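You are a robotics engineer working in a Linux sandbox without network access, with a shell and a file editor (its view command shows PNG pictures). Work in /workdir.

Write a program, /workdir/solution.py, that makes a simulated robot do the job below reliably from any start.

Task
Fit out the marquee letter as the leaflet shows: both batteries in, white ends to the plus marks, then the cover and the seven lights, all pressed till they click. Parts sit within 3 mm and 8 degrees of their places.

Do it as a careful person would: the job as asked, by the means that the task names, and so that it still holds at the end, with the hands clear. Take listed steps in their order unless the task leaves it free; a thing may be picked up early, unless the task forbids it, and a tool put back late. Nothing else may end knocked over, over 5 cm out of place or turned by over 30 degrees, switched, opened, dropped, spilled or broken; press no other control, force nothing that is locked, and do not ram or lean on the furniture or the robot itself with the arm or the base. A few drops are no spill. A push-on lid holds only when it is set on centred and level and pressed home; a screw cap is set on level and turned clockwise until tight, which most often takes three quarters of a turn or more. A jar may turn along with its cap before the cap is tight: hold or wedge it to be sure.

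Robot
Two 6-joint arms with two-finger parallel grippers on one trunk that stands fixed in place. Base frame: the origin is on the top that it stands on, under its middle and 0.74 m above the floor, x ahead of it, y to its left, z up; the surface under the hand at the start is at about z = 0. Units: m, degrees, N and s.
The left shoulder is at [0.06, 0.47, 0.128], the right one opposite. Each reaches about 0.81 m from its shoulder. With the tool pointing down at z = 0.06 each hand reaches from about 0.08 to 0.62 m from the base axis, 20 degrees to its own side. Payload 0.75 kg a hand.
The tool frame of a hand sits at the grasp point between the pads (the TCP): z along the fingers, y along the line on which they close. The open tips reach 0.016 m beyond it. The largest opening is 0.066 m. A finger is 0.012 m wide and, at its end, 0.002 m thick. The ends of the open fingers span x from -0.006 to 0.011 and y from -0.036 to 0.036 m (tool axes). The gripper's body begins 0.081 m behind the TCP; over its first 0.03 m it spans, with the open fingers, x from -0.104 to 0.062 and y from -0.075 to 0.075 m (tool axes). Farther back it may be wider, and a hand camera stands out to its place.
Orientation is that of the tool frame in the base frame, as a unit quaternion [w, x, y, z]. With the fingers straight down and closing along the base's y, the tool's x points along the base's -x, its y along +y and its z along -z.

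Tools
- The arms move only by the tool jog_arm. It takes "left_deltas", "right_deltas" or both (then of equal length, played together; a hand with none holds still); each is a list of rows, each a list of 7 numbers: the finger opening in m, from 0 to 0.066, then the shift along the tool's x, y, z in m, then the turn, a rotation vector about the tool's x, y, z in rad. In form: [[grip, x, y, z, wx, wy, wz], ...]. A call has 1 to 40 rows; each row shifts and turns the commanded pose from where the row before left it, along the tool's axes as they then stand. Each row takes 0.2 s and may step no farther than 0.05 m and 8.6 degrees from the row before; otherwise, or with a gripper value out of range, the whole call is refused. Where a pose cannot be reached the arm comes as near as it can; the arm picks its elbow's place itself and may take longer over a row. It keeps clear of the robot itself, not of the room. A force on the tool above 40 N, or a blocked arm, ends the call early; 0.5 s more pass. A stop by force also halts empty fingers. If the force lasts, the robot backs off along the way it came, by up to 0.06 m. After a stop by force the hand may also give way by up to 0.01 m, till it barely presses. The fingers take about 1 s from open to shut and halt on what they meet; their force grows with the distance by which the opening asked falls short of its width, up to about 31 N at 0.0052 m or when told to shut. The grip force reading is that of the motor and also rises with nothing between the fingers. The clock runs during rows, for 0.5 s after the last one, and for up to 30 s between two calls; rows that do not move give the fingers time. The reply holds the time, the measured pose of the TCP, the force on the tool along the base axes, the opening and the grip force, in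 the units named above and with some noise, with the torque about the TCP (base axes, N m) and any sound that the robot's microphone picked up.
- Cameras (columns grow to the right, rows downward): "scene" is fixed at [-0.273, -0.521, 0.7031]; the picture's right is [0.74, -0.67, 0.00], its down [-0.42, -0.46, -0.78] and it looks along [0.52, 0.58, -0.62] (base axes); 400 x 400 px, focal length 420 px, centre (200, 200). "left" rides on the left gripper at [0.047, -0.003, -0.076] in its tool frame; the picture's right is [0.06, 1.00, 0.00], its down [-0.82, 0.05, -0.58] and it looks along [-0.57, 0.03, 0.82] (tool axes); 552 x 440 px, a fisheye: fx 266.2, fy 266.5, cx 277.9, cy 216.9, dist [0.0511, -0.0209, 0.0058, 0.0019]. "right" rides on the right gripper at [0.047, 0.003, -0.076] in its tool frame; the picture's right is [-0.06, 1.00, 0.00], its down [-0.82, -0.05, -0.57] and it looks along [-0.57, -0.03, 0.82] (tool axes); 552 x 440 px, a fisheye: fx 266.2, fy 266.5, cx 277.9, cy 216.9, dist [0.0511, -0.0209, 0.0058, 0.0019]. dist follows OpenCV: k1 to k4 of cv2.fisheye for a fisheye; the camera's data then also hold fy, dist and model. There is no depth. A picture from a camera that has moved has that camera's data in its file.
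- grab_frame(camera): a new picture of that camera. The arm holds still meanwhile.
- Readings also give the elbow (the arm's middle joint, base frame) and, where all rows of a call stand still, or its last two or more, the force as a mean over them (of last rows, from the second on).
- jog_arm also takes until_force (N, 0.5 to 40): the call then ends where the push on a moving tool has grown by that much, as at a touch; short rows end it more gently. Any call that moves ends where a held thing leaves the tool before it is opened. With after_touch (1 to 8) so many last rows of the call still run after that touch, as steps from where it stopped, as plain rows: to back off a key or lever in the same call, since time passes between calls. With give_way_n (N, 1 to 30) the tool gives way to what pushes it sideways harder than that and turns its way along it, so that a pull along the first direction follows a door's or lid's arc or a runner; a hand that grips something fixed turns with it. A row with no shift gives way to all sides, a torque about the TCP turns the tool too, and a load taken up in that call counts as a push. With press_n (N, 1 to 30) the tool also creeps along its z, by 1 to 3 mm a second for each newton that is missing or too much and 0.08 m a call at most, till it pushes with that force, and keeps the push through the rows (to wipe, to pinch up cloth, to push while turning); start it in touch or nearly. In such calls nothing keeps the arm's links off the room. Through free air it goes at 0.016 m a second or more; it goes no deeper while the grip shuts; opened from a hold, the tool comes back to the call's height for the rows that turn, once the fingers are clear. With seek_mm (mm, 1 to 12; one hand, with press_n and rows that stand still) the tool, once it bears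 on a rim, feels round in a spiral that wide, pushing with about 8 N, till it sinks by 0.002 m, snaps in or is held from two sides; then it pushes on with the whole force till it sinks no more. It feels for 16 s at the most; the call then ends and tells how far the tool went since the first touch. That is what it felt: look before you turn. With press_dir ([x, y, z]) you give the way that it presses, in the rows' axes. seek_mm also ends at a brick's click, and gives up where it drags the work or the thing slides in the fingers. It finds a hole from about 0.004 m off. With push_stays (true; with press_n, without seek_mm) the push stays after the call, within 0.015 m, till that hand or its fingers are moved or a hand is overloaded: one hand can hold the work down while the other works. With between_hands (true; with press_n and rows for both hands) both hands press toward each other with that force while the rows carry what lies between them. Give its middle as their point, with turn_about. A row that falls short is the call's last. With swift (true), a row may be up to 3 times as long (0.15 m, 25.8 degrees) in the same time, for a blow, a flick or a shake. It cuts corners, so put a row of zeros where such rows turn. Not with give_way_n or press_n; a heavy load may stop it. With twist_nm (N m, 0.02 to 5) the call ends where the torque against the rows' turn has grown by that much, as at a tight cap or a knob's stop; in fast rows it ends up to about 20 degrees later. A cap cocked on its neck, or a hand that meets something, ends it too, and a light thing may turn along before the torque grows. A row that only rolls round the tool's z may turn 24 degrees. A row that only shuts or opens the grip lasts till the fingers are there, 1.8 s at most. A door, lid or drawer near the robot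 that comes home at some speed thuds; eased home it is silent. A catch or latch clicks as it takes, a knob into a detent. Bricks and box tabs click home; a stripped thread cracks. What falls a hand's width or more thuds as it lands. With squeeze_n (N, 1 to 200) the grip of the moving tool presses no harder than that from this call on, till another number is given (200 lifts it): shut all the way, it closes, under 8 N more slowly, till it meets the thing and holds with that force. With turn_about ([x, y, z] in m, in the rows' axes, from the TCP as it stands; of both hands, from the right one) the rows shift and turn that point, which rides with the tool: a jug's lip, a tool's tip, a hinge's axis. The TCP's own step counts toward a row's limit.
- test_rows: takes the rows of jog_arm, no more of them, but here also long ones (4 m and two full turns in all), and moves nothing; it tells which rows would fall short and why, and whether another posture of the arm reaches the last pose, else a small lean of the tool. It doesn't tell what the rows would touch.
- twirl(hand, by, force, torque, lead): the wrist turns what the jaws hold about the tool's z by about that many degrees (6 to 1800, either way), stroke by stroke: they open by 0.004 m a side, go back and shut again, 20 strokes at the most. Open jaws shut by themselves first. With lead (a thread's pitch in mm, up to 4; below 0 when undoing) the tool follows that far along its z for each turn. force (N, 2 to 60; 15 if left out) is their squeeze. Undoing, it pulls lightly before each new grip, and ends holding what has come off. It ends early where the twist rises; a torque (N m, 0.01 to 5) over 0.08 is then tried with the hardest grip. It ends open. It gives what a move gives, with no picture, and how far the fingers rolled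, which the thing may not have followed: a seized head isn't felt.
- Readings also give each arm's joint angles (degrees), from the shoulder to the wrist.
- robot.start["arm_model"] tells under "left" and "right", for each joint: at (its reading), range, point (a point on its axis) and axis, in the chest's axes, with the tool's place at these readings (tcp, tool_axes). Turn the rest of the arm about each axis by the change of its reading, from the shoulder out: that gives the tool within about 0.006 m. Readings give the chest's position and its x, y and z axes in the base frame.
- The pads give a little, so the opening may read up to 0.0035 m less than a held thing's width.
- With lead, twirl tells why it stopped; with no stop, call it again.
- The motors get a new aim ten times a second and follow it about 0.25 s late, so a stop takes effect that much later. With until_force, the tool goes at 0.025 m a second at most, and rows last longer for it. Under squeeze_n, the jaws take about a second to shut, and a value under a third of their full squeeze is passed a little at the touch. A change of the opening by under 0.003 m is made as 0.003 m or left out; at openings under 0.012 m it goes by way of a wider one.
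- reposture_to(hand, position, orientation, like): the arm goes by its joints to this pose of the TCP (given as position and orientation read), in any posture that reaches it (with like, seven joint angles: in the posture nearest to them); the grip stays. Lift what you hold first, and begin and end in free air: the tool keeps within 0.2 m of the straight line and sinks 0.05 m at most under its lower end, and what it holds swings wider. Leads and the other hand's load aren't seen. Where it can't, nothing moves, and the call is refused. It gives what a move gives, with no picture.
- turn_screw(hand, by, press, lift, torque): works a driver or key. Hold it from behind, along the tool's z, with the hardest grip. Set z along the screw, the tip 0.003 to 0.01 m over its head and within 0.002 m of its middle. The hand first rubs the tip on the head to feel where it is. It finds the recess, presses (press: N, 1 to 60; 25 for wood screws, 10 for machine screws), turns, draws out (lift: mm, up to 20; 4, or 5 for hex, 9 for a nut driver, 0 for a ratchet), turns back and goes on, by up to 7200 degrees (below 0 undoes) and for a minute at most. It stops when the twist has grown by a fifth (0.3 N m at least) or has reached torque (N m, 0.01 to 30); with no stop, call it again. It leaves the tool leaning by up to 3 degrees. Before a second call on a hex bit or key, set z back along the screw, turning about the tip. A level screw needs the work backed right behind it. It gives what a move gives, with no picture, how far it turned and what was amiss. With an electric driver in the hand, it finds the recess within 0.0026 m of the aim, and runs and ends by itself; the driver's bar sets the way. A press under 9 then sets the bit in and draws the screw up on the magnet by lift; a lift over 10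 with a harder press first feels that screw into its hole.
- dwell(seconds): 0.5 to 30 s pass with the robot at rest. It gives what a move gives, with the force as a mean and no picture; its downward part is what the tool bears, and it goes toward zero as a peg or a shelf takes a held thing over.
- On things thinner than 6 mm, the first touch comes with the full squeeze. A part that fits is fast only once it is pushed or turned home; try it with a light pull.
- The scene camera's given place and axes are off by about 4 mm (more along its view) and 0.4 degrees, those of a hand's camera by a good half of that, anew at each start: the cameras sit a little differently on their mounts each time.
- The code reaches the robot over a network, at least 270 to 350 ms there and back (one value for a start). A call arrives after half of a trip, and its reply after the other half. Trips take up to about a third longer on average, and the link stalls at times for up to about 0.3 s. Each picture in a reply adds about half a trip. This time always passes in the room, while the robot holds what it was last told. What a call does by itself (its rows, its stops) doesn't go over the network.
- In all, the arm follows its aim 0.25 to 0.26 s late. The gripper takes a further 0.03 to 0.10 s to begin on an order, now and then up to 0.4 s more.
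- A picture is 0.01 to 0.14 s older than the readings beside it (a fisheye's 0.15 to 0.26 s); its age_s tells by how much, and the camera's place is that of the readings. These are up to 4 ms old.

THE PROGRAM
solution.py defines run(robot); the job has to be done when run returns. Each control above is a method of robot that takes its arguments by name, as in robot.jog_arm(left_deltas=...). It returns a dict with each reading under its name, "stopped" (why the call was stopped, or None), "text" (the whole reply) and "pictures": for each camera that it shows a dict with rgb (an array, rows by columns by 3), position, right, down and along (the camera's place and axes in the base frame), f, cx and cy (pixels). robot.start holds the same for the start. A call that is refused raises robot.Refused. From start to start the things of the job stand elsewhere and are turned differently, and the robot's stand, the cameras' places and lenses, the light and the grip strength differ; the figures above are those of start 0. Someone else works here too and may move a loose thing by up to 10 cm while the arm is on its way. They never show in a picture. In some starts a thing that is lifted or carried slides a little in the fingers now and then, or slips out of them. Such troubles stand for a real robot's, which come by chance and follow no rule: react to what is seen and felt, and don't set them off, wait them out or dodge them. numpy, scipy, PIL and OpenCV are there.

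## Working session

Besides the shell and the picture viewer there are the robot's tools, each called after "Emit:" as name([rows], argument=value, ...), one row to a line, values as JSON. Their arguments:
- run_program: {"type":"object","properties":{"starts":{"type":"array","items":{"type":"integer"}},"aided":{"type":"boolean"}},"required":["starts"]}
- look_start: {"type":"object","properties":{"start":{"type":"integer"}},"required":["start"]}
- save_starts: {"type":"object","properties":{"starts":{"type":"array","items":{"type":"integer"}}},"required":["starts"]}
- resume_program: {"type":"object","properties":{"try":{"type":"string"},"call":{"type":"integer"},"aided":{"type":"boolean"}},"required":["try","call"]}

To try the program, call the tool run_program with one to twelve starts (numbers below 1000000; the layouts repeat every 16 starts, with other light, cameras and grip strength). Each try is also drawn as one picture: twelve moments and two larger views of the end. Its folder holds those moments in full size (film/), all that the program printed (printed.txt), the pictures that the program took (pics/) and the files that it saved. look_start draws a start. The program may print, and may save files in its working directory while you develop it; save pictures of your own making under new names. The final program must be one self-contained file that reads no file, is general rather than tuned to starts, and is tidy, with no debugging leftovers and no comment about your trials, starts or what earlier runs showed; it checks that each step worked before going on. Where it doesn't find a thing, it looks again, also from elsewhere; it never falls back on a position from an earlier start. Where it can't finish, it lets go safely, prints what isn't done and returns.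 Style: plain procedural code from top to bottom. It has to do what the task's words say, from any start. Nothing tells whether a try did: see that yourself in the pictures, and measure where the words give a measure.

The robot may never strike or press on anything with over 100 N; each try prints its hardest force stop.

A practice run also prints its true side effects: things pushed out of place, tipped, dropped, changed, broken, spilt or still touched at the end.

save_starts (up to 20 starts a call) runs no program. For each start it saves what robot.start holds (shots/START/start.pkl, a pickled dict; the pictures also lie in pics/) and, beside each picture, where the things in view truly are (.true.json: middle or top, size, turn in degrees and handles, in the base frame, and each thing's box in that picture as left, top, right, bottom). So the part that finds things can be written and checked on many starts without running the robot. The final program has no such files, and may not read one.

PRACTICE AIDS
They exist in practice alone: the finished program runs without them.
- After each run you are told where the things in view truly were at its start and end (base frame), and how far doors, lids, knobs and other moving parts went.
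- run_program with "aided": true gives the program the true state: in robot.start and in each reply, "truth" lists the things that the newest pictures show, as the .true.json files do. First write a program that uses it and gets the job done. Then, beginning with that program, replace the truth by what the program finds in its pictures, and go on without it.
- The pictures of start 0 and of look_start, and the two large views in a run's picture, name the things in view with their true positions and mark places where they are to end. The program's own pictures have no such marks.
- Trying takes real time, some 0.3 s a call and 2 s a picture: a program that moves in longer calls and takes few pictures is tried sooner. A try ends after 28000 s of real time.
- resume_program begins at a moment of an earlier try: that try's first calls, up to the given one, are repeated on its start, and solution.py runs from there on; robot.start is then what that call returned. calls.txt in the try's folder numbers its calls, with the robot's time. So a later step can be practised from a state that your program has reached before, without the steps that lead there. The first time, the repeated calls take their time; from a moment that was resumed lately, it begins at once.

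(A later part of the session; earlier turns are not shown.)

```bash
cd /workdir; cat src/40_room.py src/50_find.py
```

```text
# ---------------------------------------------------------------- keeping clear

# Blocks in the letter's frame: x from, x to, y from, y to, top.
BLOCKS = [(-0.134, 0.136, -0.3, 0.3, BOARD_TOP), (-0.072, 0.002, -0.267, -0.135, 0.023),
          (-0.117, -0.049, -0.092, 0.092, FACE_TOP), (0.012, 0.056, -0.03, 0.03, FACE_TOP),
          (-0.049, 0.117, 0.03, 0.076, FACE_TOP), (-0.049, 0.117, -0.076, -0.03, FACE_TOP),
          (-0.029, 0.041, 0.076, 0.097, 0.023), (-0.029, 0.041, -0.097, -0.076, 0.023),
          (0.117, 0.127, 0.036, 0.07, 0.023), (0.117, 0.127, -0.07, -0.036, 0.023),
          (-0.127, -0.117, -0.085, 0.085, 0.023)]
BLOCKS += [(BOX_X + x - 0.0015, BOX_X + x + 0.0015, -0.034, 0.034, BOX_TOP) for x in (-0.0275, 0.0275)]
BLOCKS += [(BOX_X - 0.029, BOX_X + 0.029, y - 0.004, y + 0.004, BOX_TOP) for y in (-0.03, 0.03)]
BLOCKS += [(x - 0.0105, x + 0.0105, y - 0.003, y + 0.003, 0.023) for x in (-0.024, -0.069) for y in (0.168, 0.202)]
BLOCKS += [(x - 0.003, x + 0.003, 0.165, 0.205, 0.015) for x in (-0.024, -0.069)]
RACK_HOLES = [(-0.013, -0.167 - 0.034 * i) for i in range(3)] + [(-0.057, -0.15 - 0.034 * i) for i in range(4)]
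LEAFLET_FOOT, LEAFLET_LEAN, LEAFLET_TOP = 0.145, rad(27), 0.27
FAR = 0.08


def ground(point):
    """The height of what lies under a point."""
    x, y, _ = place(inverse(S.letter), point)
    return max([0.0] + [top for x0, x1, y0, y1, top in BLOCKS if x0 <= x <= x1 and y0 <= y <= y1])


def part_rods(kind, frame):
    """A part as rods with round ends: two points and a radius."""
    if kind == "battery":
        rods = [(-Z * 0.019, Z * 0.019, 0.008)]
    elif kind == "cover":
        rods = [(np.array([-0.03, y, -0.003]), np.array([0.03, y, -0.003]), 0.006) for y in np.linspace(-0.025, 0.025, 6)]
        rods.append((np.array([-0.01, 0, 0.006]), np.array([0.01, 0, 0.006]), 0.008))
    else:
        rods = [(Z * 0, Z * 0, GLOBE), (Z * 0.009, Z * 0.014, COLLAR), (Z * 0.018, Z * (STEM_END - STEM), STEM)]
    return [(place(frame, a), place(frame, b), radius) for a, b, radius in rods]


def part_balls(kind, frame):
    """A part as balls: rows of x, y, z and radius."""
    return np.array([[*point, radius] for a, b, radius in part_rods(kind, frame)
                     for point in np.linspace(a, b, int(norm(b - a) / 0.009) + 2)])


def hand_balls(opening):
    """The hand as balls in the tool's frame, with more to spare the farther from the fingertips."""
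    balls = []
    for side in (-1, 1):
        for z in (0.0155, 0.012, 0.008, 0.003, -0.003, -0.01, -0.02, -0.03):
            low, high, thick = (np.interp(-z, [-row[0] for row in FINGER], [row[i] for row in FINGER]) for i in (1, 2, 3))
            balls += [(x, side * (opening / 2 + 0.0008 + y), z, 0.0005 + 0.06 * (0.016 - z))
                      for x in np.linspace(low + 0.0005, high - 0.0005, 3) for y in (0, thick - 0.001)]
        balls += [(0, side * (opening / 2 + y), z, 0.022) for y in (0.02, 0.032) for z in (-0.05, -0.07)]
    balls += [(x, y, -0.098, 0.022) for x in (-0.045, -0.015, 0.015) for y in np.linspace(-0.06, 0.06, 6)]
    balls += [(x, y, -0.11, 0.026) for x in (-0.085, -0.06) for y in (-0.015, 0.015)]
    balls += [(0.047, y, z, 0.02) for y in (-0.006, 0.006) for z in (-0.084, -0.1)]
    balls += [(0, 0, z, 0.05) for z in (-0.14, -0.17, -0.2)]
    return np.array(balls)


def rod_distance(points, a, b):
    along = b - a
    share = np.clip(((points - a) * along).sum(-1) / ((along * along).sum(-1) + 1e-12), 0, 1)
    return norm(points - a - share[..., None] * along, axis=-1)


def elbows(hand, q):
    upper = q[..., 1] + ELBOW_OFFSET
    return S.shoulder[hand] + UPPER_ARM * np.stack([np.sin(upper) * np.cos(q[..., 0]), np.sin(upper) * np.sin(q[..., 0]),
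                                                    np.cos(upper)], -1)


def other_arm(hand):
    other = HANDS[hand == "left"]
    tool = true_pose(other)
    elbow, wrist = elbows(other, joints(other, tool)), place(tool, -Z * HAND_LENGTH)
    return [(S.shoulder[other], elbow, 0.07), (elbow, wrist, 0.07), (wrist, place(tool, -Z * 0.08), 0.13)]


def room_distance(points, rods):
    """How far each point is from the table, the blocks and the rods, up to FAR."""
    distance = np.minimum(points[:, 2], FAR)
    low, high = points.min(0) - FAR, points.max(0) + FAR
    if S.letter is not None:
        local = place(inverse(S.letter), points)
        sheet = (LEAFLET_FOOT - local[:, 0]) * np.cos(LEAFLET_LEAN) + local[:, 2] * np.sin(LEAFLET_LEAN)
        distance = np.minimum(distance, np.maximum(sheet, local[:, 2] - LEAFLET_TOP))
        near = np.flatnonzero(local[:, 2] < BOX_TOP + FAR)
        x, y, z = local[near].T
        for x0, x1, y0, y1, top in BLOCKS:
            gaps = np.stack([np.maximum(x0 - x, x - x1), np.maximum(y0 - y, y - y1), z - top])
            distance[near] = np.minimum(distance[near], norm(np.maximum(gaps, 0), axis=0) + np.minimum(gaps.max(0), 0))
    for a, b, radius in rods:
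        if (np.maximum(a, b) + radius > low).all() and (np.minimum(a, b) - radius < high).all():
            near = np.flatnonzero(points[:, 2] < max(a[2], b[2]) + radius + FAR)
            distance[near] = np.minimum(distance[near], rod_distance(points[near], a, b) - radius)
    return distance


def room_rods(but=None):
    """The trunk, the arms' feet, the parts and the sockets."""
    rods = [(Z * 0.0, Z * 0.04, 0.058), (Z * 0.04, np.array([-0.12, 0, 0.6]), 0.04)]
    for shoulder in S.shoulder.values():
        foot = shoulder * [1, 1, 0]
        rods += [(foot, shoulder, 0.075), (foot - Z * 0.14, foot - Z * 0.14, 0.19)]
    for part in S.parts + S.fitted:
        if part is not but:
            rods += part_rods(part.kind, part.frame)
    if S.letter is not None:
        rods += [(place(S.letter, [x, y, 0.03]), place(S.letter, [x, y, 0.038]), 0.0095) for _, x, y in SOCKETS]
    return rods


def clearance(hand, tools, balls, rods):
    """For a stack of tool poses, the least gap between the arm and the room; below 0 out of reach."""
    q = joints(hand, tools)
    gaps = np.full(len(tools), -1.0)
    usable = np.flatnonzero(joint_margin(q) > 0)
    if len(usable):
        tools, elbow = tools[usable], elbows(hand, q[usable])[:, None]
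        points = np.einsum("nij,mj->nmi", tools[:, :3, :3], balls[:, :3]) + tools[:, None, :3, 3]
        own = (rod_distance(points, S.shoulder[hand], elbow) - 0.04 - balls[:, 3]).min(1)
        wrist = (tools[:, :3, 3] - tools[:, :3, 2] * HAND_LENGTH)[:, None]
        points = np.concatenate([points, wrist + (elbow - wrist) * np.linspace(0.2, 1, 5)[:, None]], 1)
        distance = room_distance(points.reshape(-1, 3), rods).reshape(len(tools), -1)
        gaps[usable] = np.minimum(own, (distance - np.r_[balls[:, 3], [0.05] * 5]).min(1))
    return gaps


def carried_balls(hand):
    if S.held is not None and S.held.hand == hand:
        return np.vstack([hand_balls(S.opening[hand]), part_balls(S.held.kind, S.held.in_hand)])
    return hand_balls(S.opening[hand])


def by_joints(hand, start, end):
    """Tool poses from one pose to another with all joints turning evenly."""
    first, last = joints(hand, start), joints(hand, end)
    count = int(max(abs(last - first).max() / 0.11, 1))
    while True:
        path = [chain(hand, first + (last - first) * i / count)[0] for i in range(count + 1)]
        if all(norm(step[:3]) < 0.03 and norm(step[3:]) < 0.125 for step in map(difference, path, path[1:])):
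            return path[1:]
        count += 1 + count // 8


def route(hand, goal):
    """A clear way to the goal, as true tool poses: direct, over raised points or by a high one."""
    start, balls, rods = true_pose(hand), carried_balls(hand), room_rods() + other_arm(hand)
    ends = clearance(hand, np.array([start, goal]), balls, rods)
    ways = [[start, goal]]
    for rise in (0.04, 0.08, 0.13):
        ways += [[start, shifted(start, Z * rise), goal], [start, shifted(goal, Z * rise), goal],
                 [start, shifted(start, Z * rise), shifted(goal, Z * rise), goal]]
    for rise in (0.0, 0.05):
        for share in (0.5, 0.0, 1.0):
            waist, roll = (joints(hand, start) * (1 - share) + joints(hand, goal) * share)[[0, 5]]
            for posture in ((0, 80, 0, 100), (-25, 105, 0, 100), (10, 55, 0, 105)):
                high = chain(hand, np.r_[waist, rad(posture), roll])[0]
                ways.append([start, shifted(start, Z * rise), high, shifted(goal, Z * rise), goal])
    for wanted in (0.015, 0.006):
        for way in ways:
            path = [frame for a, b in zip(way, way[1:]) for frame in by_joints(hand, a, b)]
            points = np.array([frame[:3, 3] for frame in path])
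            needed = np.minimum(wanted, np.minimum(*(gap - 0.002 + 0.15 * norm(points - end[:3, 3], axis=1)
                                                     for gap, end in zip(ends, (start, goal)))))
            if (clearance(hand, np.array(path), balls, rods) > needed).all():
                return path
    return None


def travel(hand, goal, rest=3):
    for _ in range(2):
        path = route(hand, goal)
        if path is None:
            raise Trouble("no clear way for the %s hand" % hand)
        readings = [reading_for(hand, frame) for frame in path]
        if not play(hand, straight(read_pose(hand), readings[0], 0.035) + readings[1:], rest):
            return
        back_off(hand, Z * 0.02)
    raise Trouble("the %s hand was stopped on its way" % hand)


def side_of(hand):
    return 1 if hand == "left" else -1


def park(hand):
    goal = pose([0.27, 0.47 * side_of(hand), 0.24], downward(0))
    if norm(true_pose(hand)[:3, 3] - goal[:3, 3]) > 0.03:
        travel(hand, goal, rest=0)


def viewpoints(hand, target, distances, pitches, rolls=(0,)):
    """Clear tool poses from which the hand's camera has the target just beyond the fingertips."""
    tools = np.array([pose(target - axes @ (CAMERA + distance * np.array([-0.3, 0, 0.95])), axes)
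                      for axes in (downward(yaw, pitch, roll) for yaw in range(0, 360, 20) for pitch in pitches for roll in rolls)
                      for distance in distances])
    tools = tools[joint_margin(joints(hand, tools)) > rad(6)]
    if not len(tools):
        return tools
    return tools[clearance(hand, tools, carried_balls(hand), room_rods() + other_arm(hand)) > 0.02]


# ---------------------------------------------------------------- finding the parts

def colour_mask(view, kind):
    hsv = cv2.cvtColor(cv2.GaussianBlur(view.rgb.astype(np.float32), (3, 3), 0.7) / 255, cv2.COLOR_RGB2HSV)
    low, high, saturation = {"yellow": (39, 68, 0.52), "green": (110, 152, 0.42), "blue": (212, 236, 0.47),
                             "battery": (255, 302, 0.32)}[kind]
    mask = (hsv[..., 0] > low) & (hsv[..., 0] < high) & (hsv[..., 1] > saturation) & (hsv[..., 2] > 0.14)
    return cv2.morphologyEx(mask.astype(np.uint8), cv2.MORPH_CLOSE, np.ones((3, 3), np.uint8))


def on_level(eye, sight, height):
    return eye + sight * ((height - eye[..., 2:]) / np.minimum(sight[..., 2:], -0.05))


def in_work_area(points):
    """The table between the robot and the leaflet."""
    inside = (points[..., 0] > -0.03) & (abs(points[..., 1]) < 0.55) & (place(inverse(S.letter), points)[..., 0] < LEAFLET_FOOT + 0.015)
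    for foot, radius in ((np.zeros(3), 0.05), (S.shoulder["left"], 0.115), (S.shoulder["right"], 0.115)):
        inside &= norm((points - foot)[..., :2], axis=-1) > radius
    return inside


def blobs(view, kind):
    """Lines of sight to the patches of a part's colour that are about its size."""
    camera = true_camera(view)
    count, labels = cv2.connectedComponents(colour_mask(view, kind))
    found = []
    for label in range(1, count):
        patch = (labels == label).astype(np.uint8)
        if patch.sum() < 25:
            continue
        depth = cv2.distanceTransform(cv2.morphologyEx(patch, cv2.MORPH_CLOSE, np.ones((5, 5), np.uint8)), cv2.DIST_L2, 5)
        pixels = np.argwhere(patch)[:, ::-1].astype(float)
        while depth.max() > 2:
            row, column = np.unravel_index(depth.argmax(), depth.shape)
            radius = depth[row, column]
            mine = pixels if kind == "battery" else pixels[norm(pixels - (column, row), axis=1) < 1.35 * radius + 1]
            sight = unit(rays(view, camera, mine).mean(0))
            point = on_level(camera[:3, 3], sight, 0.02)
            size = radius / view.focal[0] * norm(point - camera[:3, 3]) / (CELL if kind == "battery" else GLOBE)
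            if 0.6 < size < 1.6 and sight[2] < -0.4 and in_work_area(point):
                found.append(SimpleNamespace(view=view, eye=camera[:3, 3], sight=sight))
            if kind == "battery":
                break
            cv2.circle(depth, (int(column), int(row)), int(1.5 * radius), 0, -1)
    return found


def crossing(lines, height, doubt):
    """The point nearest to the lines of sight, and about at the given height."""
    normal, pull = np.outer(Z, Z) / doubt ** 2, Z * height / doubt ** 2
    for line in lines:
        across = (np.eye(3) - np.outer(line.sight, line.sight)) / 0.002 ** 2
        normal, pull = normal + across, pull + across @ line.eye
    return np.linalg.solve(normal, pull)


def gather(lines):
    """Group lines of sight that meet in one place, the best supported first."""
    groups = []
    while lines:
        eyes, sights = np.array([line.eye for line in lines]), np.array([line.sight for line in lines])
        points = np.concatenate([on_level(eyes, sights, height) for height in (0.02, 0.01, 0.03, 0.042, 0.053, 0.064)])
        misses = norm(np.cross(points[:, None] - eyes, sights), axis=-1)
        best = np.argmax(np.maximum(0, 1 - (misses / 0.008) ** 2).sum(1) - 0.2 * abs(points[:, 2] - 0.02) / 0.04)
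        group = [line for line, miss in zip(lines, misses[best]) if miss < 0.008]
        lines = [line for line, miss in zip(lines, misses[best]) if miss >= 0.008]
        groups.append((crossing(group, points[best, 2], 0.01), group))
    return groups


def heading_scores(kind, anchor, directions, shots):
    """How well a part's white end shows in each direction from the middle of its coloured body."""
    stations, flanks = ((0.0125, 0.016, 0.021, 0.025), (0.0095, 0.0095, 0.0065, 0.0065))
    if kind == "battery":
        stations, flanks = (0.021, 0.025, 0.029), (0.0095,) * 3
    scores = np.zeros(len(directions))
    for view, camera in shots:
        white, eye = channel(view.rgb, "white"), camera[:3, 3]
        spine = anchor + directions[:, None] * np.array(stations)[:, None]
        aside = unit(np.cross(directions, eye - anchor))[:, None] * np.array(flanks)[:, None]
        middle, left, right = (sample(white, project(view, camera, spine + offset)) for offset in (0, aside, -aside))
        gain = np.clip((2 * middle - left - right - abs(left - right) / 2) / (middle + 20), -0.6, 0.6)
        gain *= ~(behind_ball(spine, anchor, GLOBE, eye) | hidden(view, project(view, camera, spine)))
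        scores += gain.mean(1)
        if kind == "battery":
            body = anchor + directions[:, None] * np.array([-0.014, -0.007, 0.007, 0.014])[:, None]
            scores += sample(colour_mask(view, kind), project(view, camera, body)).mean(1)
    return scores


def standing_in(point, holes, height):
    """The index of the hole in which a light with its globe at this point stands, if any."""
    local = place(inverse(S.letter), point)
    for index, (x, y) in enumerate(holes):
        if np.hypot(local[0] - x, local[1] - y) < 0.006 and -0.006 < local[2] - height - COLLAR_END < 0.011:
            return index
    return None


UPRIGHT = np.diag([1.0, -1.0, -1.0])
LOOSELY = np.r_[[0.006] * 3, [0.3] * 3]


def pose_of_rod(kind, anchor, shots):
    """The frame of a light or battery whose coloured body is at the anchor, and how well it fits."""
    if kind != "battery" and (standing_in(anchor, RACK_HOLES, 0.023) is not None
                              or standing_in(anchor, [socket[1:] for socket in SOCKETS], SOCKET_TOP) is not None):
        frame, _ = fit_part(kind, pose(anchor, UPRIGHT), shots, np.r_[[0.006] * 3, [0.001] * 3], only=kind)
        return fit_part(kind, frame, shots, np.r_[[0.006] * 3, [0.001] * 3], (2,), only=kind)
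    usual = 0.0 if kind == "battery" else rad(-13)
    slopes, headings = (a.ravel() for a in np.meshgrid(usual + rad([0, 15, -15, 30, -30, 48]), rad(np.arange(0, 360, 8))))
    directions = np.c_[np.cos(slopes) * np.cos(headings), np.cos(slopes) * np.sin(headings), np.sin(slopes)]
    scores = heading_scores(kind, anchor, directions, shots) - 0.25 * abs(slopes - usual)
    fits = []
    for _ in range(2):
        direction = directions[scores.argmax()]
        scores[directions @ direction > 0.85] = -9
        guess = pose(anchor + direction * (CELL_HALF - CELL_BAND) / 2 * (kind == "battery"), swing(Z, direction))
        fits.append(fit_part(kind, guess, shots, LOOSELY, (4, 2.5, 2)))
    return fits[1] if fits[1][1] > fits[0][1] + 0.08 else fits[0]


def best_shots(views, point, count, size=0.012):
    """The views that show the point nearest and without the fingers in the way."""
    shots = [(view, true_camera(view)) for view in views]
    ring = point + size * np.array([X, -X, Y, -Y, 0 * X])
    shots = [(view, camera) for view, camera in shots if hidden(view, project(view, camera, ring)).mean() < 0.3]
    return sorted(shots, key=lambda shot: norm(shot[1][:3, 3] - point) / max(0.1, unit(shot[1][:3, 3] - point)[2]))[:count]


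def find_rods(kind, views):
    found = []
    for anchor, group in gather([line for view in views for line in blobs(view, kind)]):
        shots = best_shots([line.view for line in group], anchor, 4)
        if shots and len(group) >= 0.3 * len(best_shots(views, anchor, 6)):
            frame, quality = pose_of_rod(kind, anchor, shots)
            if quality > 0.4 and -0.002 < frame[2, 3] < 0.08:
                found.append(SimpleNamespace(kind=kind, frame=frame, shots=shots, merit=quality * min(len(group), 3)))
    return found


def find_covers(views):
    """Dark plates of the cover's size, brighter round all four sides."""
    cell = 0.002
    cells = table_cells(cell)
    total = weight = 0
    for view in views:
        rgb, seen = colours_at(view, cells + Z * (BOARD_TOP + PLATE_TOP))
        eye = true_camera(view)[:3, 3]
        near = seen * eye[2] ** 4 / norm(cells - eye, axis=-1) ** 8
        total, weight = total + np.log(5 - channel(rgb, "dark")) * near, weight + near
    shade = (total / (weight + 1e-9)).astype(np.float32)
    shade[weight < 1] = np.median(shade[weight >= 1])
    u, v = (np.indices((61, 61)) - 30) * cell
    scores = []
    for yaw in rad(np.arange(0, 180, 10)):
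        a, b = u * np.cos(yaw) + v * np.sin(yaw), v * np.cos(yaw) - u * np.sin(yaw)
        sides = []
        for along, across, (length, breadth) in ((a, b, PLATE), (-a, b, PLATE), (b, a, PLATE[::-1]), (-b, a, PLATE[::-1])):
            inside = (along > length - 0.01) & (along < length - 0.001) & (abs(across) < breadth - 0.002)
            outside = (along > length + 0.002) & (along < length + 0.008) & (abs(across) < breadth)
            sides.append(cv2.filter2D(shade, -1, (outside / outside.sum() - inside / inside.sum()).astype(np.float32)))
        scores.append(np.min(sides, 0) + np.minimum(sides, 0.5).mean(0))
    best, found = np.max(scores, 0) * in_work_area(cells), []
    best[(abs(place(inverse(S.letter), cells)[..., :2]) < (0.13, 0.09)).all(-1)] = 0
    for _ in range(4):
        where = np.unravel_index(best.argmax(), best.shape)
        point = cells[where] + Z * (ground(cells[where]) + PLATE_TOP)
        shots = best_shots(views, point, 4, 0.03)
        if best[where] > 0.2 and shots:
            guess = pose(point, turn(Z * rad(10 * np.argmax([score[where] for score in scores]))))
            frame, quality = fit_part("cover", guess, shots, np.r_[[0.006] * 3, 0.02, 0.02, 0.2])
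            if quality > 0.45:
                found.append(SimpleNamespace(kind="cover", frame=frame, shots=shots, merit=quality + best[where]))
        best[norm(cells - cells[where], axis=-1) < 0.05] = 0
    return found


def find_parts(kind, views):
    found = sorted(find_covers(views) if kind == "cover" else find_rods(kind, views), key=lambda part: -part.merit)
    kept = []
    for part in found:
        if all(norm(part.frame[:3, 3] - other.frame[:3, 3]) > 0.012 for other in kept + S.fitted if other.kind == kind):
            kept.append(part)
    return kept


def look_from(hand, tool):
    """Go there and take a picture; if it shows the letter, learn from that as well."""
    travel(hand, tool)
    view = look(hand)
    sight_letter(view, true_camera(view))
    return view


def meet_letter(hand):
    """Find the letter with this hand's camera, then see it from many postures to learn the arm's errors."""
    side = side_of(hand)
    for x, y, yaw in ((0.24, 0.08, -30), (0.24, 0.2, -80), (0.2, 0.0, -60), (0.3, 0.1, -120), (0.22, 0.3, -60)):
        travel(hand, pose([x, y * side, 0.25], downward(yaw * side, -12)))
        view = look(hand)
        guess = spot_letter(view)
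        if guess is not None and not (S.sightings and guess[:3, 0] @ S.letter[:3, 0] < 0.9):
            S.letter = S.letter if S.sightings else guess
            if sight_letter(view, S.letter @ inverse(guess) @ true_camera(view), (20, 12, 7, 4, 3, 2)):
                break
    else:
        raise Trouble("the %s camera does not find the letter" % hand)
    views = [view]
    tools = viewpoints(hand, place(S.letter, [0, 0, FACE_TOP]), (0.2, 0.27, 0.34), (-25, -5, 20, 40), (-20, 0, 20))
    tools = tools[tools[:, 2, 3] > 0.12]
    postures = joints(hand, tools) * [3, 1.5, 1.5, 1, 1, 0.4]
    novelty = norm(postures - joints(hand, view.reading) * [3, 1.5, 1.5, 1, 1, 0.4], axis=1)
    while len(views) < 9 and novelty.any():
        best = novelty.argmax()
        novelty = np.minimum(novelty, norm(postures - postures[best], axis=1))
        if route(hand, tools[best]) is not None:
            travel(hand, tools[best])
            view = look(hand)
            sight_letter(view, true_camera(view), (30, 20, 12, 7, 4, 3, 2)[min(len(views) - 1, 2):])
            views.append(view)
    return views


def scan_side(hand):
    """Pictures that cover the table on this hand's side."""
    views = []
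    for x, y in ((0.37, 0.17), (0.33, 0.33), (0.21, 0.33), (0.23, 0.2), (0.1, 0.2)):
        tools = viewpoints(hand, np.array([x, y * side_of(hand), 0.01]), (0.28,), (-20, -5, 10))
        if len(tools):
            effort = abs(joints(hand, tools) - joints(hand, read_pose(hand))).sum(1) * 0.15 - tools[:, 2, 3] * 30
            views.append(look_from(hand, tools[effort.argmin()]))
    return views
```

```bash
cd /workdir; cat src/60_plan.py src/70_handle.py src/80_run.py
```

```text
# ---------------------------------------------------------------- planning a grasp

GOOD_COST = 5.0


def width_of(kind, in_hand):
    if kind == "cover":
        return 2 * HANDLE[1]
    if abs(in_hand[1, 2]) > 0.8:
        return 2 * CELL_HALF if kind == "battery" else GLOBE + STEM_END
    return 2 * (CELL if kind == "battery" else GLOBE)


def holds(kind):
    """Ways to hold a part: its frame in the tool's frame, and how badly each suits carrying and pushing."""
    if kind == "cover":
        return [(pose([0.0015, 0, 0.012], turn(Y * rad(180 + pitch))) @ pose(-Z * 0.007), 0.0, abs(pitch) / 15)
                for pitch in (0, -10, 10, -20, 20, -35, 35)]
    if kind == "battery":
        across = [(pose([0.0015, 0, 0.0125], turn(Y * rad(end + pitch))) @ pose(Z * shift), abs(shift) * 50, abs(pitch) / 10 + abs(shift) * 100)
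                  for end in (90, -90) for pitch in (0, -10, 10, -20, 20, -35, 35) for shift in (0, -0.008, 0.008, -0.016, 0.016)]
        return across + [(pose([x, 0, 0.011], swing(Z, side * Y)), 4, 9) for side in (-1, 1) for x in (0.0015, -0.002, 0.005)]
    across = [(pose([0.0015, 0, depth], turn(Y * rad(pitch)) @ turn(X * rad(skew))), abs(skew) / 10 + (depth - 0.01) * 300,
               max(0, abs(pitch - 42) - 4) / 15 * (pitch > 0) + (3 + abs(pitch) / 30) * (pitch <= 0) + 9 * (abs(pitch) > 65 or abs(skew) > 12))
              for pitch in (42, 35, 49, 28, 56, 63, 77, 92, 107, 20, 10, 0, -20, -35, -45, -55, -65, -77, -92, -107)
              for skew in (0, -12, 12, -25, 25) for depth in (0.01, 0.0125)]
    return across + [(pose([x, side * 0.0085, 0.008], turn(X * side * rad(80))), 5, 9) for side in (-1, 1) for x in (0.0015, -0.002, 0.005)]


def tools_for(kind, frame, in_hand):
    """The tool poses that have the part at this frame, whichever way it is spun about its own axis."""
    angles = rad(np.arange(0, 360, 180 if kind == "cover" else 5 if kind == "battery" else 10))
    spins = np.tile(np.eye(4), (len(angles), 1, 1))
    spins[:, :3, :3] = Rotation.from_rotvec(angles[:, None] * Z).as_matrix()
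    return frame @ spins @ inverse(in_hand)


def strain(hand, tools, pushing):
    """How awkward each pose is for the arm: near a joint's stop, lopsided, or twisting the forearm in a push."""
    q = joints(hand, tools)
    margin = joint_margin(q)
    cost = 3 * np.exp(-margin / rad(7)) + (tools[:, 2, 1] / 0.25) ** 2 * (not pushing)
    if pushing:
        outward = np.c_[np.cos(q[:, 0]), np.sin(q[:, 0])]
        cost += 4 * (tools[:, 0, 2] * outward[:, 1] - tools[:, 1, 2] * outward[:, 0]) ** 2
    return np.where((margin > rad(3)) & (tools[:, 2, 2] < -0.35) & (cost < 9), cost, np.inf)


def best_tool(hand, tools, cost, opening, rods, least):
    """Of these poses, the cheapest with room to come in, to work and to go out again."""
    usable = np.flatnonzero(np.isfinite(cost))
    tools, cost = tools[usable], cost[usable]
    if not len(tools):
        return np.inf, None
    stages = np.tile(tools, (6, 1, 1, 1))
    for stage, (back, up) in zip(stages, ((0, 0), (0, 0.008), (0.015, 0), (0.05, 0), (0, 0.025), (0, 0.05))):
        stage[:, :3, 3] += Z * up - tools[:, :3, 2] * back
    gaps = clearance(hand, stages.reshape(-1, 4, 4), hand_balls(opening), rods).reshape(6, -1)
    cost = cost + 3 * np.exp(-np.maximum(gaps[1:].min(0), 0) / 0.003) + np.exp(-np.maximum(gaps[0] - least, 0) / 0.001)
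    cost[gaps.min(0) < least] = np.inf
    return cost.min(), tools[cost.argmin()]


def way_to_take(hand, part, in_hand):
    """Cost, tool pose and finger opening for taking the part with this hold."""
    tools = tools_for(part.kind, part.frame, in_hand)
    cost, rods = strain(hand, tools, False), room_rods(part)
    for spare, dislike in ((0.012, 0), (0.006, 1.5)):
        opening = width_of(part.kind, in_hand) + spare
        total, tool = best_tool(hand, tools, cost + dislike, opening, rods, 0.0)
        if total < np.inf:
            break
    return total, tool, opening


def way_to_put(hand, part, in_hand, target, spins=slice(None)):
    """Cost and tool pose for setting the part at the target with this hold."""
    tools = tools_for(part.kind, target, in_hand)[spins]
    return best_tool(hand, tools, strain(hand, tools, True), width_of(part.kind, in_hand) + 0.003, room_rods(part),
                     -0.003 if part.kind == "battery" else 0.0)


def plan_grasp(parts, target, dearest):
    """The best way to take one of the parts such that it can be pushed in at the target, if one is given."""
    options = []
    for hand in HANDS:
        for in_hand, loose, weak in holds(parts[0].kind):
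            dislike = loose if target is None else loose + weak
            if dislike < dearest:
                putting = 0 if target is None else strain(hand, tools_for(parts[0].kind, target, in_hand), True).min()
                options += [(dislike + putting + strain(hand, tools_for(part.kind, part.frame, in_hand), False).min(),
                             dislike, part, hand, in_hand) for part in parts if dislike + putting < dearest]
    best = None
    for least, dislike, part, hand, in_hand in sorted(options, key=lambda option: option[0]):
        if least + 0.7 * (best is not None) >= dearest:
            break
        cost, tool, opening = way_to_take(hand, part, in_hand)
        cost += dislike
        if cost < dearest and target is not None:
            cost += way_to_put(hand, part, in_hand, target)[0]
        if cost < dearest:
            dearest, best = cost, SimpleNamespace(cost=cost, part=part, hand=hand, in_hand=in_hand, tool=tool, opening=opening)
    return best


def resting_frames(kind, part):
    """Places on the board, clear of everything, where the part could lie, in every heading."""
    spots = place(S.letter, [(x, y, BOARD_TOP) for x in np.linspace(-0.09, 0.09, 7) for y in np.linspace(-0.255, 0.255, 18)])
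    room = room_distance(spots + Z * 0.05, room_rods(part))
    flat = [max(ground(spot + reach * np.array([np.cos(a), np.sin(a), 0])) for a in np.arange(12) * np.pi / 6 for reach in (0.015, 0.03, 0.043))
            for spot in spots]
    height, axes = {"battery": (CELL, swing(Z, X)), "cover": (PLATE_TOP, np.eye(3))}.get(kind, (GLOBE, turn(Y * rad(103))))
    return [pose(spot + Z * height, turn(Z * yaw) @ axes) for spot, gap, top in zip(spots, room, flat)
            if gap > 0.045 and top <= BOARD_TOP for yaw in rad(np.arange(0, 360, 30))]


def plan_rest(part, target):
    """A tool pose that lays the held part down where it can well be taken for the target."""
    frames, kind, options = resting_frames(part.kind, part), part.kind, []
    if not frames:
        return None
    usual = [in_hand for in_hand, loose, weak in holds(kind) if loose + weak < 0.01]
    for hand in HANDS:
        for in_hand in usual:
            putting = strain(hand, tools_for(kind, target, in_hand), True).min()
            options.append([putting + strain(hand, tools_for(kind, frame, in_hand), False).min() for frame in frames])
    least = np.min(options, 0) + [strain(part.hand, tools_for(kind, frame, part.in_hand), False).min() for frame in frames]
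    best, dearest = None, np.inf
    for index in np.argsort(least)[:40]:
        if least[index] + 2.5 >= dearest:
            break
        tools = tools_for(kind, frames[index], part.in_hand)
        cost, tool = best_tool(part.hand, tools, strain(part.hand, tools, False), width_of(kind, part.in_hand) + 0.008, room_rods(part), -0.001)
        if cost < dearest:
            grasp = plan_grasp([SimpleNamespace(kind=kind, frame=frames[index])], target, GOOD_COST)
            cost += grasp.cost if grasp else 20
            if cost < dearest:
                best, dearest = tool, cost
    note('rest', len(frames), dearest)  #dev
    return best


def jobs():
    """What goes where, in the leaflet's order: the kind of part and its frame in the letter's frame."""
    listed = [("battery", pose([BOX_X + x, 0, 0.048], swing(Z, -Y))) for x in (-0.012, 0.012)]
    listed.append(("cover", pose([BOX_X, 0, BOX_TOP + 0.003], turn(Z * np.pi / 2))))
    return listed + [(kind, pose([x, y, SOCKET_TOP + COLLAR_END + 0.0007], UPRIGHT)) for kind, x, y in SOCKETS]


# ---------------------------------------------------------------- handling a part

def other_hand(hand):
    return HANDS[hand == "left"]


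def without(parts, part):
    return [other for other in parts if other is not part]


def see_in_hand(part):
    """Measure how the held part sits in the fingers; gives the picture and how well the part's outline fits."""
    view = look(part.hand)
    shots = [(view, inverse(true_tool(view)) @ true_camera(view))]
    frame, quality = fit_part(part.kind, part.in_hand, shots, np.r_[0.0007, 0.001, 0.0007, 0.04, 0.02, 0.04], shaded=True)
    loose = fit_part(part.kind, part.in_hand, shots, np.r_[0.003, 0.001, 0.003, 0.04, 0.2, 0.04], shaded=True)  #dev
    note('in hand %.2f' % quality, moved(frame, part.in_hand), 'loose %.2f' % loose[1], moved(loose[0], part.in_hand), keep=(view, shots[0][1], part.kind, frame, part.in_hand, S.robot.truth, S.letter))  #dev
    if quality < 0.75:
        for step in [(x, 0, z, 0, angle, 0) for x, z in ((0, 0), (0.004, 0), (-0.004, 0), (0, 0.004)) for angle in (0, 0.25, -0.25)]:
            trial, share = fit_part(part.kind, nudged(part.in_hand, np.array(step)), shots, np.r_[0.003, 0.001, 0.003, 0.04, 0.2, 0.04], shaded=True)
            if share > quality + 0.15:
                frame, quality = trial, share
                note('SLID %.2f' % quality, moved(frame, part.in_hand))  #dev
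    if quality > 0.4:
        part.in_hand = frame
    return view, quality


def take(grasp):
    """Check that the part is still there, grip it, lift it and see how it sits in the fingers."""
    hand, part = grasp.hand, grasp.part
    park(other_hand(hand))
    S.opening[hand] = grasp.opening
    away = -grasp.tool[:3, 2] * 0.05
    travel(hand, shifted(grasp.tool, away))
    view = look(hand)
    frame, quality = fit_part(part.kind, part.frame, [(view, true_camera(view))], np.r_[[0.0012] * 3, [0.05] * 3])
    note('refit %.2f' % quality, moved(frame, part.frame), keep=(view, true_camera(view), part.kind, frame))  #dev
    if quality < 0.45:
        raise Trouble("the %s part is not where it was seen" % part.kind)
    tool = frame @ inverse(part.frame) @ grasp.tool
    part.frame = frame
    if norm(approach(hand, tool, away * 0.8)) > 0.004:
        back_off(hand, away)
        raise Trouble("the fingers did not get round the %s part" % part.kind)
    part.hand, part.in_hand = hand, inverse(true_pose(hand)) @ frame
    part.grip = set_fingers(hand, 0.0)
    note('grip %.1f' % (part.grip * 1000))  #dev
    if not -0.0045 < part.grip - width_of(part.kind, grasp.in_hand) < 0.003:
        set_fingers(hand, grasp.opening)
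        back_off(hand, away)
        raise Trouble("the fingers missed the %s part" % part.kind)
    part.in_hand[1, 3] = grasp.in_hand[1, 3]
    S.held, S.parts = part, without(S.parts, part)
    back_off(hand, Z * 0.05)
    if see_in_hand(part)[1] < 0.4:
        raise Trouble("the %s part cannot be made out in the fingers" % part.kind)


def release(spare):
    """Open the fingers a little and draw them away from the part."""
    part, S.held = S.held, None
    tool = true_pose(part.hand)
    part.frame = tool @ part.in_hand
    set_fingers(part.hand, width_of(part.kind, part.in_hand) + spare)
    back_off(part.hand, -tool[:3, 2] * 0.05)
    S.parts.append(part)


def see_again(hand, part, spread):
    """Fit the part anew in a picture from where the hand is; gives how well its outline fits."""
    view = look(hand)
    frame, quality = fit_part(part.kind, part.frame, [(view, true_camera(view))], np.repeat(spread, 3), shaded=True)
    note('again %.2f' % quality, moved(frame, part.frame), keep=(view, true_camera(view), part.kind, frame))  #dev
    if quality > 0.45:
        part.frame = frame
    return quality


def lay_down(target):
    """Lay the held part on the board, so that it can be taken in a better way."""
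    part = S.held
    tool = plan_rest(part, target)
    if tool is None:
        raise Trouble("there is no room to lay the %s part down" % part.kind)
    travel(part.hand, shifted(tool, Z * 0.035))
    approach(part.hand, tool, Z * 0.03)
    release(0.008)
    if see_again(part.hand, part, (0.002, 0.15)) < 0.6:
        raise Trouble("the %s part did not stay where it was laid" % part.kind)


def misfit(kind, frame, target):
    """How far a part is beside its place, how far above it, and by what angle it is turned from it."""
    offset = frame[:3, 3] - target[:3, 3]
    angle = np.arccos(np.clip(frame[:3, 2] @ target[:3, 2], -1, 1))
    if kind == "cover":
        angle = max(angle, np.arccos(min(1.0, abs(frame[:3, 0] @ target[:3, 0]))))
    return norm(offset[:2]), offset[2], angle


def is_started(part, target):
    """Whether the part lies in the mouth of its place, so that a push from above takes it home."""
    beside, above, angle = misfit(part.kind, part.frame, target)
    if part.kind == "cover":
        return beside < 0.0025 and above < 0.003 and angle < rad(3.5)
    return beside < 0.003 and above < 0.007 and angle < rad(12)


def place_seen(view, spot):
    """Where a part's place is, by this picture if it shows the letter well enough."""
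    if sight_letter(view, true_camera(view), (7, 4, 3, 2)):
        seen = true_camera(view) @ inverse(S.sightings[-1].seen_from) @ spot
        note('local', moved(seen, S.letter @ spot))  #dev
        return pose(seen[:3, 3], (S.letter @ spot)[:3, :3])
    note('no sighting')  #dev
    return S.letter @ spot


def push_in(hand, kind, tool, target):
    """Bring the part's lowest point to just above its place and push; tells whether it snapped."""
    gap = {"battery": 0.0075, "cover": 0.009}.get(kind, 0.011)
    tip = place(inverse(tool) @ target, Z * STEM_END * (kind not in ("battery", "cover")))
    left = approach(hand, shifted(tool, Z * gap), Z * 0.024, tip)
    return push_down(hand, gap - left[2])


def set_in(spot):
    """Set the held part in its place and push it till it snaps; if it only gets started, leave it there.

    What the camera judges least well is the distance, so further tries go a little nearer and farther.
    """
    part, hand = S.held, S.held.hand
    for farther in (0.0, 0.0, 0.002, -0.002):
        tool = way_to_put(hand, part, part.in_hand, S.letter @ spot)[1]
        if tool is None:
            break
        # From a little to the side, the cover hides the box, which is as dark as itself.
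        travel(hand, shifted(tool, Z * 0.037 + tool[:3, 0] * 0.018 * (part.kind == "cover")))
        view, quality = see_in_hand(part)
        target = place_seen(view, spot)
        nearby = np.einsum("nij,ij->n", tools_for(part.kind, target, part.in_hand)[:, :3, :3], tool[:3, :3]) > 2.95
        tool = way_to_put(hand, part, part.in_hand, target, nearby)[1]
        note('put', None if tool is None else fmt(np.degrees(joints(hand, tool)), 1, 0) + ' z ' + fmt(tool[:3, 2], 1, 2))  #dev
        if tool is None or quality < 0.4:
            continue
        offset = unit((tool[:3, :3] @ -CAMERA) * [1, 1, 0]) * farther
        snapped = push_in(hand, part.kind, shifted(tool, offset), shifted(target, offset))
        if not snapped:
            see_in_hand(part)
        part.frame = true_pose(hand) @ part.in_hand
        if snapped or is_started(part, target):
            release(0.003)
            return snapped
        back_off(hand, Z * 0.03)
    lay_down(S.letter @ spot)
    return False


def press_home(part, spot):
    """Push a part that is started in its place home with the fingertips; tells whether it snapped."""
    opening, depth = 0.006, 0.016 + {"battery": 0.0063, "cover": HANDLE_TOP}.get(part.kind, 0.01)
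    axes = {"battery": [swing(Z, X), swing(Z, -X)], "cover": [UPRIGHT]}.get(part.kind, [np.eye(3)])
    tools = np.concatenate([tools_for(part.kind, S.letter @ spot, pose([0.0015, 0, depth], turn(Y * rad(pitch)) @ turned))
                            for turned in axes for pitch in (0, -10, 10)])
    cost, tool, hand = min(((*best_tool(hand, tools, strain(hand, tools, True) + 100 * (1 + tools[:, 2, 2]), opening, room_rods(part), -0.001), hand)
                            for hand in HANDS), key=lambda way: way[0])
    if tool is None:
        raise Trouble("no hand can press on the %s part" % part.kind)
    park(other_hand(hand))
    S.opening[hand] = opening
    travel(hand, shifted(tool, Z * 0.045))
    target = place_seen(look(hand), spot)
    snapped = push_in(hand, part.kind, shifted(tool, (target - S.letter @ spot)[:3, 3]), target)
    back_off(hand, Z * 0.05)
    part.hand = hand
    return snapped


# ---------------------------------------------------------------- the job

def begin(robot):
    S.robot, S.reply, S.sounds, S.sightings, S.filled = robot, robot.start, [], [], set()
    S.letter, S.parts, S.fitted, S.held = None, [], [], None
    chest = pose(robot.start["chest position"], np.array(robot.start["chest axes"]).T)
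    S.shoulder = {hand: place(chest, robot.start["arm_model"][hand]["point"][1]) for hand in HANDS}
    S.mount = {hand: inverse(read_pose(hand)) @ read_camera(robot.start["pictures"][hand]) for hand in HANDS}
    S.errors = {hand: np.zeros(len(ARM_SPREAD)) for hand in HANDS}
    S.opening = {hand: 0.066 for hand in HANDS}


def survey(first):
    """Look over the whole table with both hands and find the parts."""
    views = []
    for hand in HANDS[::-1]:
        park(other_hand(hand))
        S.opening[hand] = 0.066
        views += (meet_letter(hand) if first else []) + scan_side(hand)
    S.parts = [part for kind in KINDS for part in find_parts(kind, views)]
    note('survey', [(part.kind[:3], fmt(part.frame[:3, 3], 1000, 0)) for part in S.parts])  #dev
    note_views(views)  #dev


def try_to_fit(kind, spot, may_press):
    """One try at a place; gives the part once it has snapped in."""
    target = S.letter @ spot
    parts = [part for part in S.parts if part.kind == kind]
    if not parts:
        raise Trouble("no %s part is to be seen" % kind)
    for part in parts:
        if may_press and is_started(part, target):
            return part if press_home(part, spot) else None
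    grasp = plan_grasp(parts, target, GOOD_COST)
    direct = grasp is not None
    grasp = grasp or plan_grasp(parts, None, np.inf)
    if grasp is None:
        raise Trouble("no %s part can be gripped" % kind)
    note('=====', kind, grasp.hand, 'cost %.1f' % grasp.cost, 'direct' if direct else 'RELAY', 'call', S.robot.n)  #dev
    take(grasp)
    if not direct:
        return lay_down(target)
    return grasp.part if set_in(spot) else None


def fit(kind, spot):
    for attempt in range(8):
        try:
            part = try_to_fit(kind, spot, True)
            if part:
                see_again(part.hand, part, (0.002, 0.1))  #dev
                note('seated', moved(part.frame, S.letter @ spot))  #dev
                part.frame = S.letter @ spot
                S.parts, S.fitted = without(S.parts, part), S.fitted + [part]
                return
        except Trouble as trouble:
            print(trouble)
            if S.held:
                lay_down(S.letter @ spot)
            survey(False)
    raise Trouble("the %s part would not go in" % kind)


def work():
    for index, (kind, spot) in list(enumerate(jobs()))[len(S.fitted):]:
        fit(kind, spot)
        S.filled.add(index - 3)
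    for hand in HANDS:
        park(hand)


def run(robot):
    begin(robot)
    survey(True)
    work()
```

```bash
cd /workdir; for f in use.sh x0.py x8.py x6.py sum.py off.py t_find.py t_hand.py t_truth.py ed.py; do echo "## $f"; cat dev/$f; done; ls runs | tail -30; ls runs/019_start34 | head -30
```

```text
## use.sh
#!/bin/bash
# make solution.py a logging wrapper round src/*.py plus an optional extra file
cat > /workdir/solution.py <<EOT
import sys; sys.path.insert(0,'/workdir/dev')
import harness
def run(robot):
    out=open('out.txt','w',buffering=1); sys.stdout=out
    ns=harness.load(''.join(open('/workdir/dev/'+f).read() for f in '$*'.split()))
    ns['run'](harness.Logger(robot))
EOT
## x0.py
import pickle
np.set_printoptions(precision=2,suppress=True,linewidth=200)
KEEP=[]
def dump(name,**kw):
    pickle.dump(dict({k:v for k,v in vars(S).items() if k!='robot'},**kw),open(name,'wb'))
def resume(robot,run,name='state.pkl'):
    d=pickle.load(open(f'/workdir/runs/{run}/{name}','rb')); views=d.pop('views',[])
    for k,v in d.items(): setattr(S,k,v)
    for v in views: v.blind=blind_spots(v)
    S.robot,S.reply,S.sounds=robot,robot.start,[]
    return views
def fmt(a,k=1,d=1): return ' '.join('%.*f'%(d,x*k) for x in a)
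def moved(a,b): d=difference(a,b); return '['+fmt(d[:3],1000)+' | '+fmt(np.degrees(d[3:]))+']'
def note(*a,keep=None):
    if keep is not None:
        with open('keep.pkl','ab') as f: pickle.dump(keep,f)
        KEEP.append(0); a=a+('k%d'%(len(KEEP)-1),)
    print(*a)
def note_reply():
    r=S.reply; t='|'.join(l[:110] for l in r['text'].split('\n') if not l.startswith(('t:','left_','right_','chest','left joints','right joints','stops so','heard: snap')))
    if t or r['stopped']: print('  !! call',S.robot.n,r['stopped'],t)
def note_views(views): dump('survey%d.pkl'%S.robot.n,views=views)
## x8.py
_run=run
def run(robot):
    try: _run(robot)
    finally: dump('state.pkl')
## x6.py
def run(robot):
    views=resume(robot,'010_start1')
    S.parts=[p for k in KINDS for p in find_parts(k,views)]
    try: work()
    finally: dump('state.pkl')
## sum.py
import sys,glob,re
for d in sorted(glob.glob('/workdir/runs/%s*'%sys.argv[1])):
    L=open(d+'/out.txt').read().split('\n'); line=[]
    for l in L:
        if l.startswith('====='): w=l.split(); line.append(' '+w[1][:3]+w[2][0].upper()+('(re)' if 'RELAY' in l else ''))
        elif l.startswith('push'): line.append('+' if 'snap' in l else '[x %s]'%l.split(' side')[0].split()[-1])
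        elif l.startswith('SLID'): line.append('~')
        elif l.startswith('survey'): line.append('{S%d}'%l.count('('))
        elif l.startswith('  !!'): line.append('{'+l[5:90]+'}')
        elif l.startswith(('the ','no ','there ','not ','done')) and not l.startswith('no sight'): line.append('<'+l+'>')
    p=open(d+'/printed.txt').read().strip().split('\n')
    print(d.split('/')[-1],''.join(line),p[-1][:150])
## off.py
import sys,os; sys.path.insert(0,'/workdir/dev')
import harness, pickle, cv2, numpy as np
os.chdir('/tmp'); globals().update({k:v for k,v in harness.load(open('/workdir/dev/x0.py').read()).items() if not k.startswith('__')})
np.set_printoptions(precision=2,suppress=True,linewidth=200)
def save(n,im): cv2.imwrite('/workdir/v/'+n+'.png',np.clip(im,0,255).astype(np.uint8)[...,::-1])
def grid(ims,cols):
    ims=list(ims)
    while len(ims)%cols: ims.append(np.zeros_like(ims[0]))
    return np.vstack([np.hstack(ims[i:i+cols]) for i in range(0,len(ims),cols)])
def virt(v,cam,c,half,n=400,up=Z,pts=()):
    """a virtual pinhole view centred on c"""
    z=unit(c-cam[:3,3]); x=unit(np.cross(z,up)); y=np.cross(z,x); s=np.linspace(-half,half,n)
    P=c+s[None,:,None]*x+s[:,None,None]*y; uv=project(v,cam,P).astype(np.float32)
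    im=np.ascontiguousarray(cv2.remap(v.rgb,uv[...,0],uv[...,1],cv2.INTER_CUBIC))
    for Q,col in pts:
        d=np.asarray(Q)-cam[:3,3]; d=d/(d@z)[:,None]*norm(c-cam[:3,3])+cam[:3,3]-c
        for a,b in zip(d@x,d@y): cv2.circle(im,(int(round((a/half+1)*(n-1)/2)),int(round((b/half+1)*(n-1)/2))),1,col,-1)
    return im
import harness as _h
NS=fit_part.__globals__
def overlay(kind,F,v,cam,half=.035,n=360,up=Z):
    pts=[(place(F,p[0]),(255,0,0) if nm=='white' else (255,0,255)) for nm,p in outline(kind,place(inverse(F),cam[:3,3])) if len(p[0])]
    return virt(v,cam,F[:3,3],half,n,up,pts)
def resid(kind,F,shots):
    out={}
    for v,cam in shots:
        for i,(nm,(p,inw,t)) in enumerate(outline(kind,place(inverse(F),cam[:3,3]))):
            if not len(p): continue
            P=place(F,p); u,nn=image_normals(v,cam,P,inw@F[:3,:3].T,t@F[:3,:3].T); o,f=find_edges(v,nm,u,nn,2.5,3.5)
            out.setdefault(i,[]).extend((-o*norm(P-cam[:3,3],axis=1)/266*1000)[f])
    return {i:(len(a),round(float(np.median(a)),2),round(float(np.std(a)),2)) for i,a in out.items() if len(a)}
def restore(run,name='state.pkl'):
    d=pickle.load(open(f'/workdir/runs/{run}/{name}','rb')); views=d.pop('views',[])
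    for k,v in d.items(): setattr(S,k,v)
    for v in views: v.blind=blind_spots(v)
    return views
def kept(run):
    f=open(f'/workdir/runs/{run}/keep.pkl','rb'); out=[]
    while True:
        try: out.append(pickle.load(f))
        except EOFError: return out
def sheet(run,ids,name='a',half=.03,n=300,cols=4):
    K=kept(run); ims=[]
    for i in ids:
        v,cam,kind,F=K[i][:4]; im=overlay(kind,F,v,cam,.05 if kind=='cover' else half,n,up=-cam[:3,1]); cv2.putText(im,'k%d'%i,(3,14),0,.5,(255,255,0),1); ims.append(im)
    save(name,grid(ims,cols))
## t_find.py
import sys; sys.path.insert(0,'/workdir/dev')
from off import *
import time, json, glob
def truth(s):
    T={}
    for f in glob.glob(f'/workdir/shots/{s%16}/pics/*.true.json'):
        d=json.load(open(f)); d=d if isinstance(d,list) else d.get('things',d)
        for t in d: T[(t['name'],tuple(np.round(t['centre'],3)))]=t
    return list(T.values())
if __name__=='__main__':
  for run in sys.argv[1:]:
    s=int(run.split('start')[1]); views=restore(run); T=truth(s); t0=time.time(); ims=[]
    L=[t for t in T if 'letter' in t['name']]
    off=(np.array(L[0]['centre'])-S.letter[:3,3])*[1,1,0] if L else 0
    line=[]
    for kind in ('battery','cover','yellow','green','blue'):
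        P=find_parts(kind,views); mine=[t for t in T if kind in t['name'] and (kind=='cover')==('cover' in t['name'])]
        for p in P:
            c=place(p.frame,Z*(0.0085 if kind in('yellow','green','blue') else 0))+off
            d=min(norm(c-t['centre']) for t in mine) if mine else 9
            line.append('%s %.1f(%.1f,%d)%s'%(kind[:3],d*1000,p.merit,np.degrees(np.arcsin(np.clip(p.frame[2,2],-1,1))),'!!' if d>0.007 else ''))
            v,cam=best_shots(views,p.frame[:3,3],1)[0]; ims.append(overlay(kind,p.frame,v,cam,.05 if kind=='cover' else .035,150))
        if len(P)!=len(mine): line.append('%s COUNT %d/%d'%(kind,len(P),len(mine)))
    print(run,round(time.time()-t0,1),'s',' '.join(line)); save('f%d'%s,grid(ims+[np.zeros_like(ims[0])]*max(0,12-len(ims)),12)[:150])
## t_hand.py
import sys; sys.path.insert(0,'/workdir/dev')
from off import *
restore('015_start1'); K=kept('015_start1')
for a,bs in ((1,[2]),(5,[6]),(13,[14,15,16]),(19,[20,21,22]),(25,[26]),(32,[33,34]),(37,[38]),(41,[42]),(45,[46,47]),(50,[51]),(54,[55,57])):
    F0=K[a][3]
    for b in [a]+bs:
        v,cam,kind,_=K[b]; out=[]
        for reaches in ((6,4,2.5,2),(10,6,4,2.5,2)):
            f,q=fit_part(kind,F0,[(v,cam)],np.r_[.002,.001,.002,.04,.1,.04],reaches,shaded=True)
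            out.append('%.2f %s tip %s'%(q,moved(f,F0),fmt(place(f,Z*.0275)-place(F0,Z*.0275),1000)))
        print(b,kind[:3],'   '.join(out))
## t_truth.py
import sys; sys.path.insert(0,'/workdir/dev')
from off import *
import glob
DATA=[]
for d in sorted(glob.glob('/workdir/runs/019*')):
    run=d.split('/')[-1]; restore(run); K=kept(run)
    L=[t for k in K if len(k)>4 for t in k[5] if 'letter' in t['name']]
    for i,k in enumerate(K):
        if len(k)>4 and k[2] in('blue','green','yellow'):
            v,cam,kind,F,G,truth,letter=k; T=true_tool(v); W=T@F; off=(np.median([t['centre'] for t in L],0)-letter[:3,3])*[1,1,0]
            c=place(W,Z*.0085)+off; ts=[t for t in truth if kind in t['name'] and norm(np.array(t['centre'])-c)<.012]
            if ts: DATA.append(dict(run=run,i=i,view=v,cam=cam,kind=kind,F=F,G=G,T=T,t=ts[0],off=off,first=len(K[i-1])==4))
pickle.dump(DATA,open('/tmp/hand.pkl','wb')); print(len(DATA),DATA[0]['t'])
for D in DATA[:44]:
    T,t=D['T'],D['t']; f,q=fit_part(D['kind'],D['G'],[(D['view'],D['cam'])],np.r_[0.003,0.001,0.003,0.04,0.2,0.04],shaded=True)
    s=''
    for F in (D['G'],f):
        W=T@F; s+=' tilt %5.1f e %s'%(np.degrees(np.arccos(-W[2,2])),fmt(T[:3,:3].T@(place(W,Z*.0085)+D['off']-t['centre']),1000))
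    print(D['run'][9:],D['i'],'first' if D['first'] else '     ','a%3.0f'%np.degrees(np.arctan2(f[0,2],f[2,2])),'true',t['tilt'],s,'q%.2f'%q)
## ed.py
def sub(p,a,b,n=1):
    p='/workdir/src/'+p if '/' not in p else p
    s=open(p).read(); assert a in s,(p,a); open(p,'w').write(s.replace(a,b) if n==0 else s.replace(a,b,n))
def cut(p,a,b,new):
    p='/workdir/src/'+p if '/' not in p else p
    s=open(p).read(); i=s.index(a); j=s.index(b,i) if b else len(s); open(p,'w').write(s[:i]+new+s[j:])
010_start2
010_start3
010_start4
010_start5
010_start6
010_start7
011_start10
011_start11
011_start12
011_start13
011_start14
011_start15
011_start18
011_start21
011_start7
011_start8
011_start9
012_start1
013_start1
014_start1
015_start1
016_start1
017_start1
018_start1
019_start32
019_start34
019_start35
019_start36
019_start39
019_start44
calls.txt
film
film.png
keep.pkl
log.pkl
out.txt
pics
printed.txt
prog_src.py
solution.py
state.pkl
survey156.pkl
survey180.pkl
survey204.pkl
survey228.pkl
survey252.pkl
survey276.pkl
survey300.pkl
survey324.pkl
survey60.pkl
```

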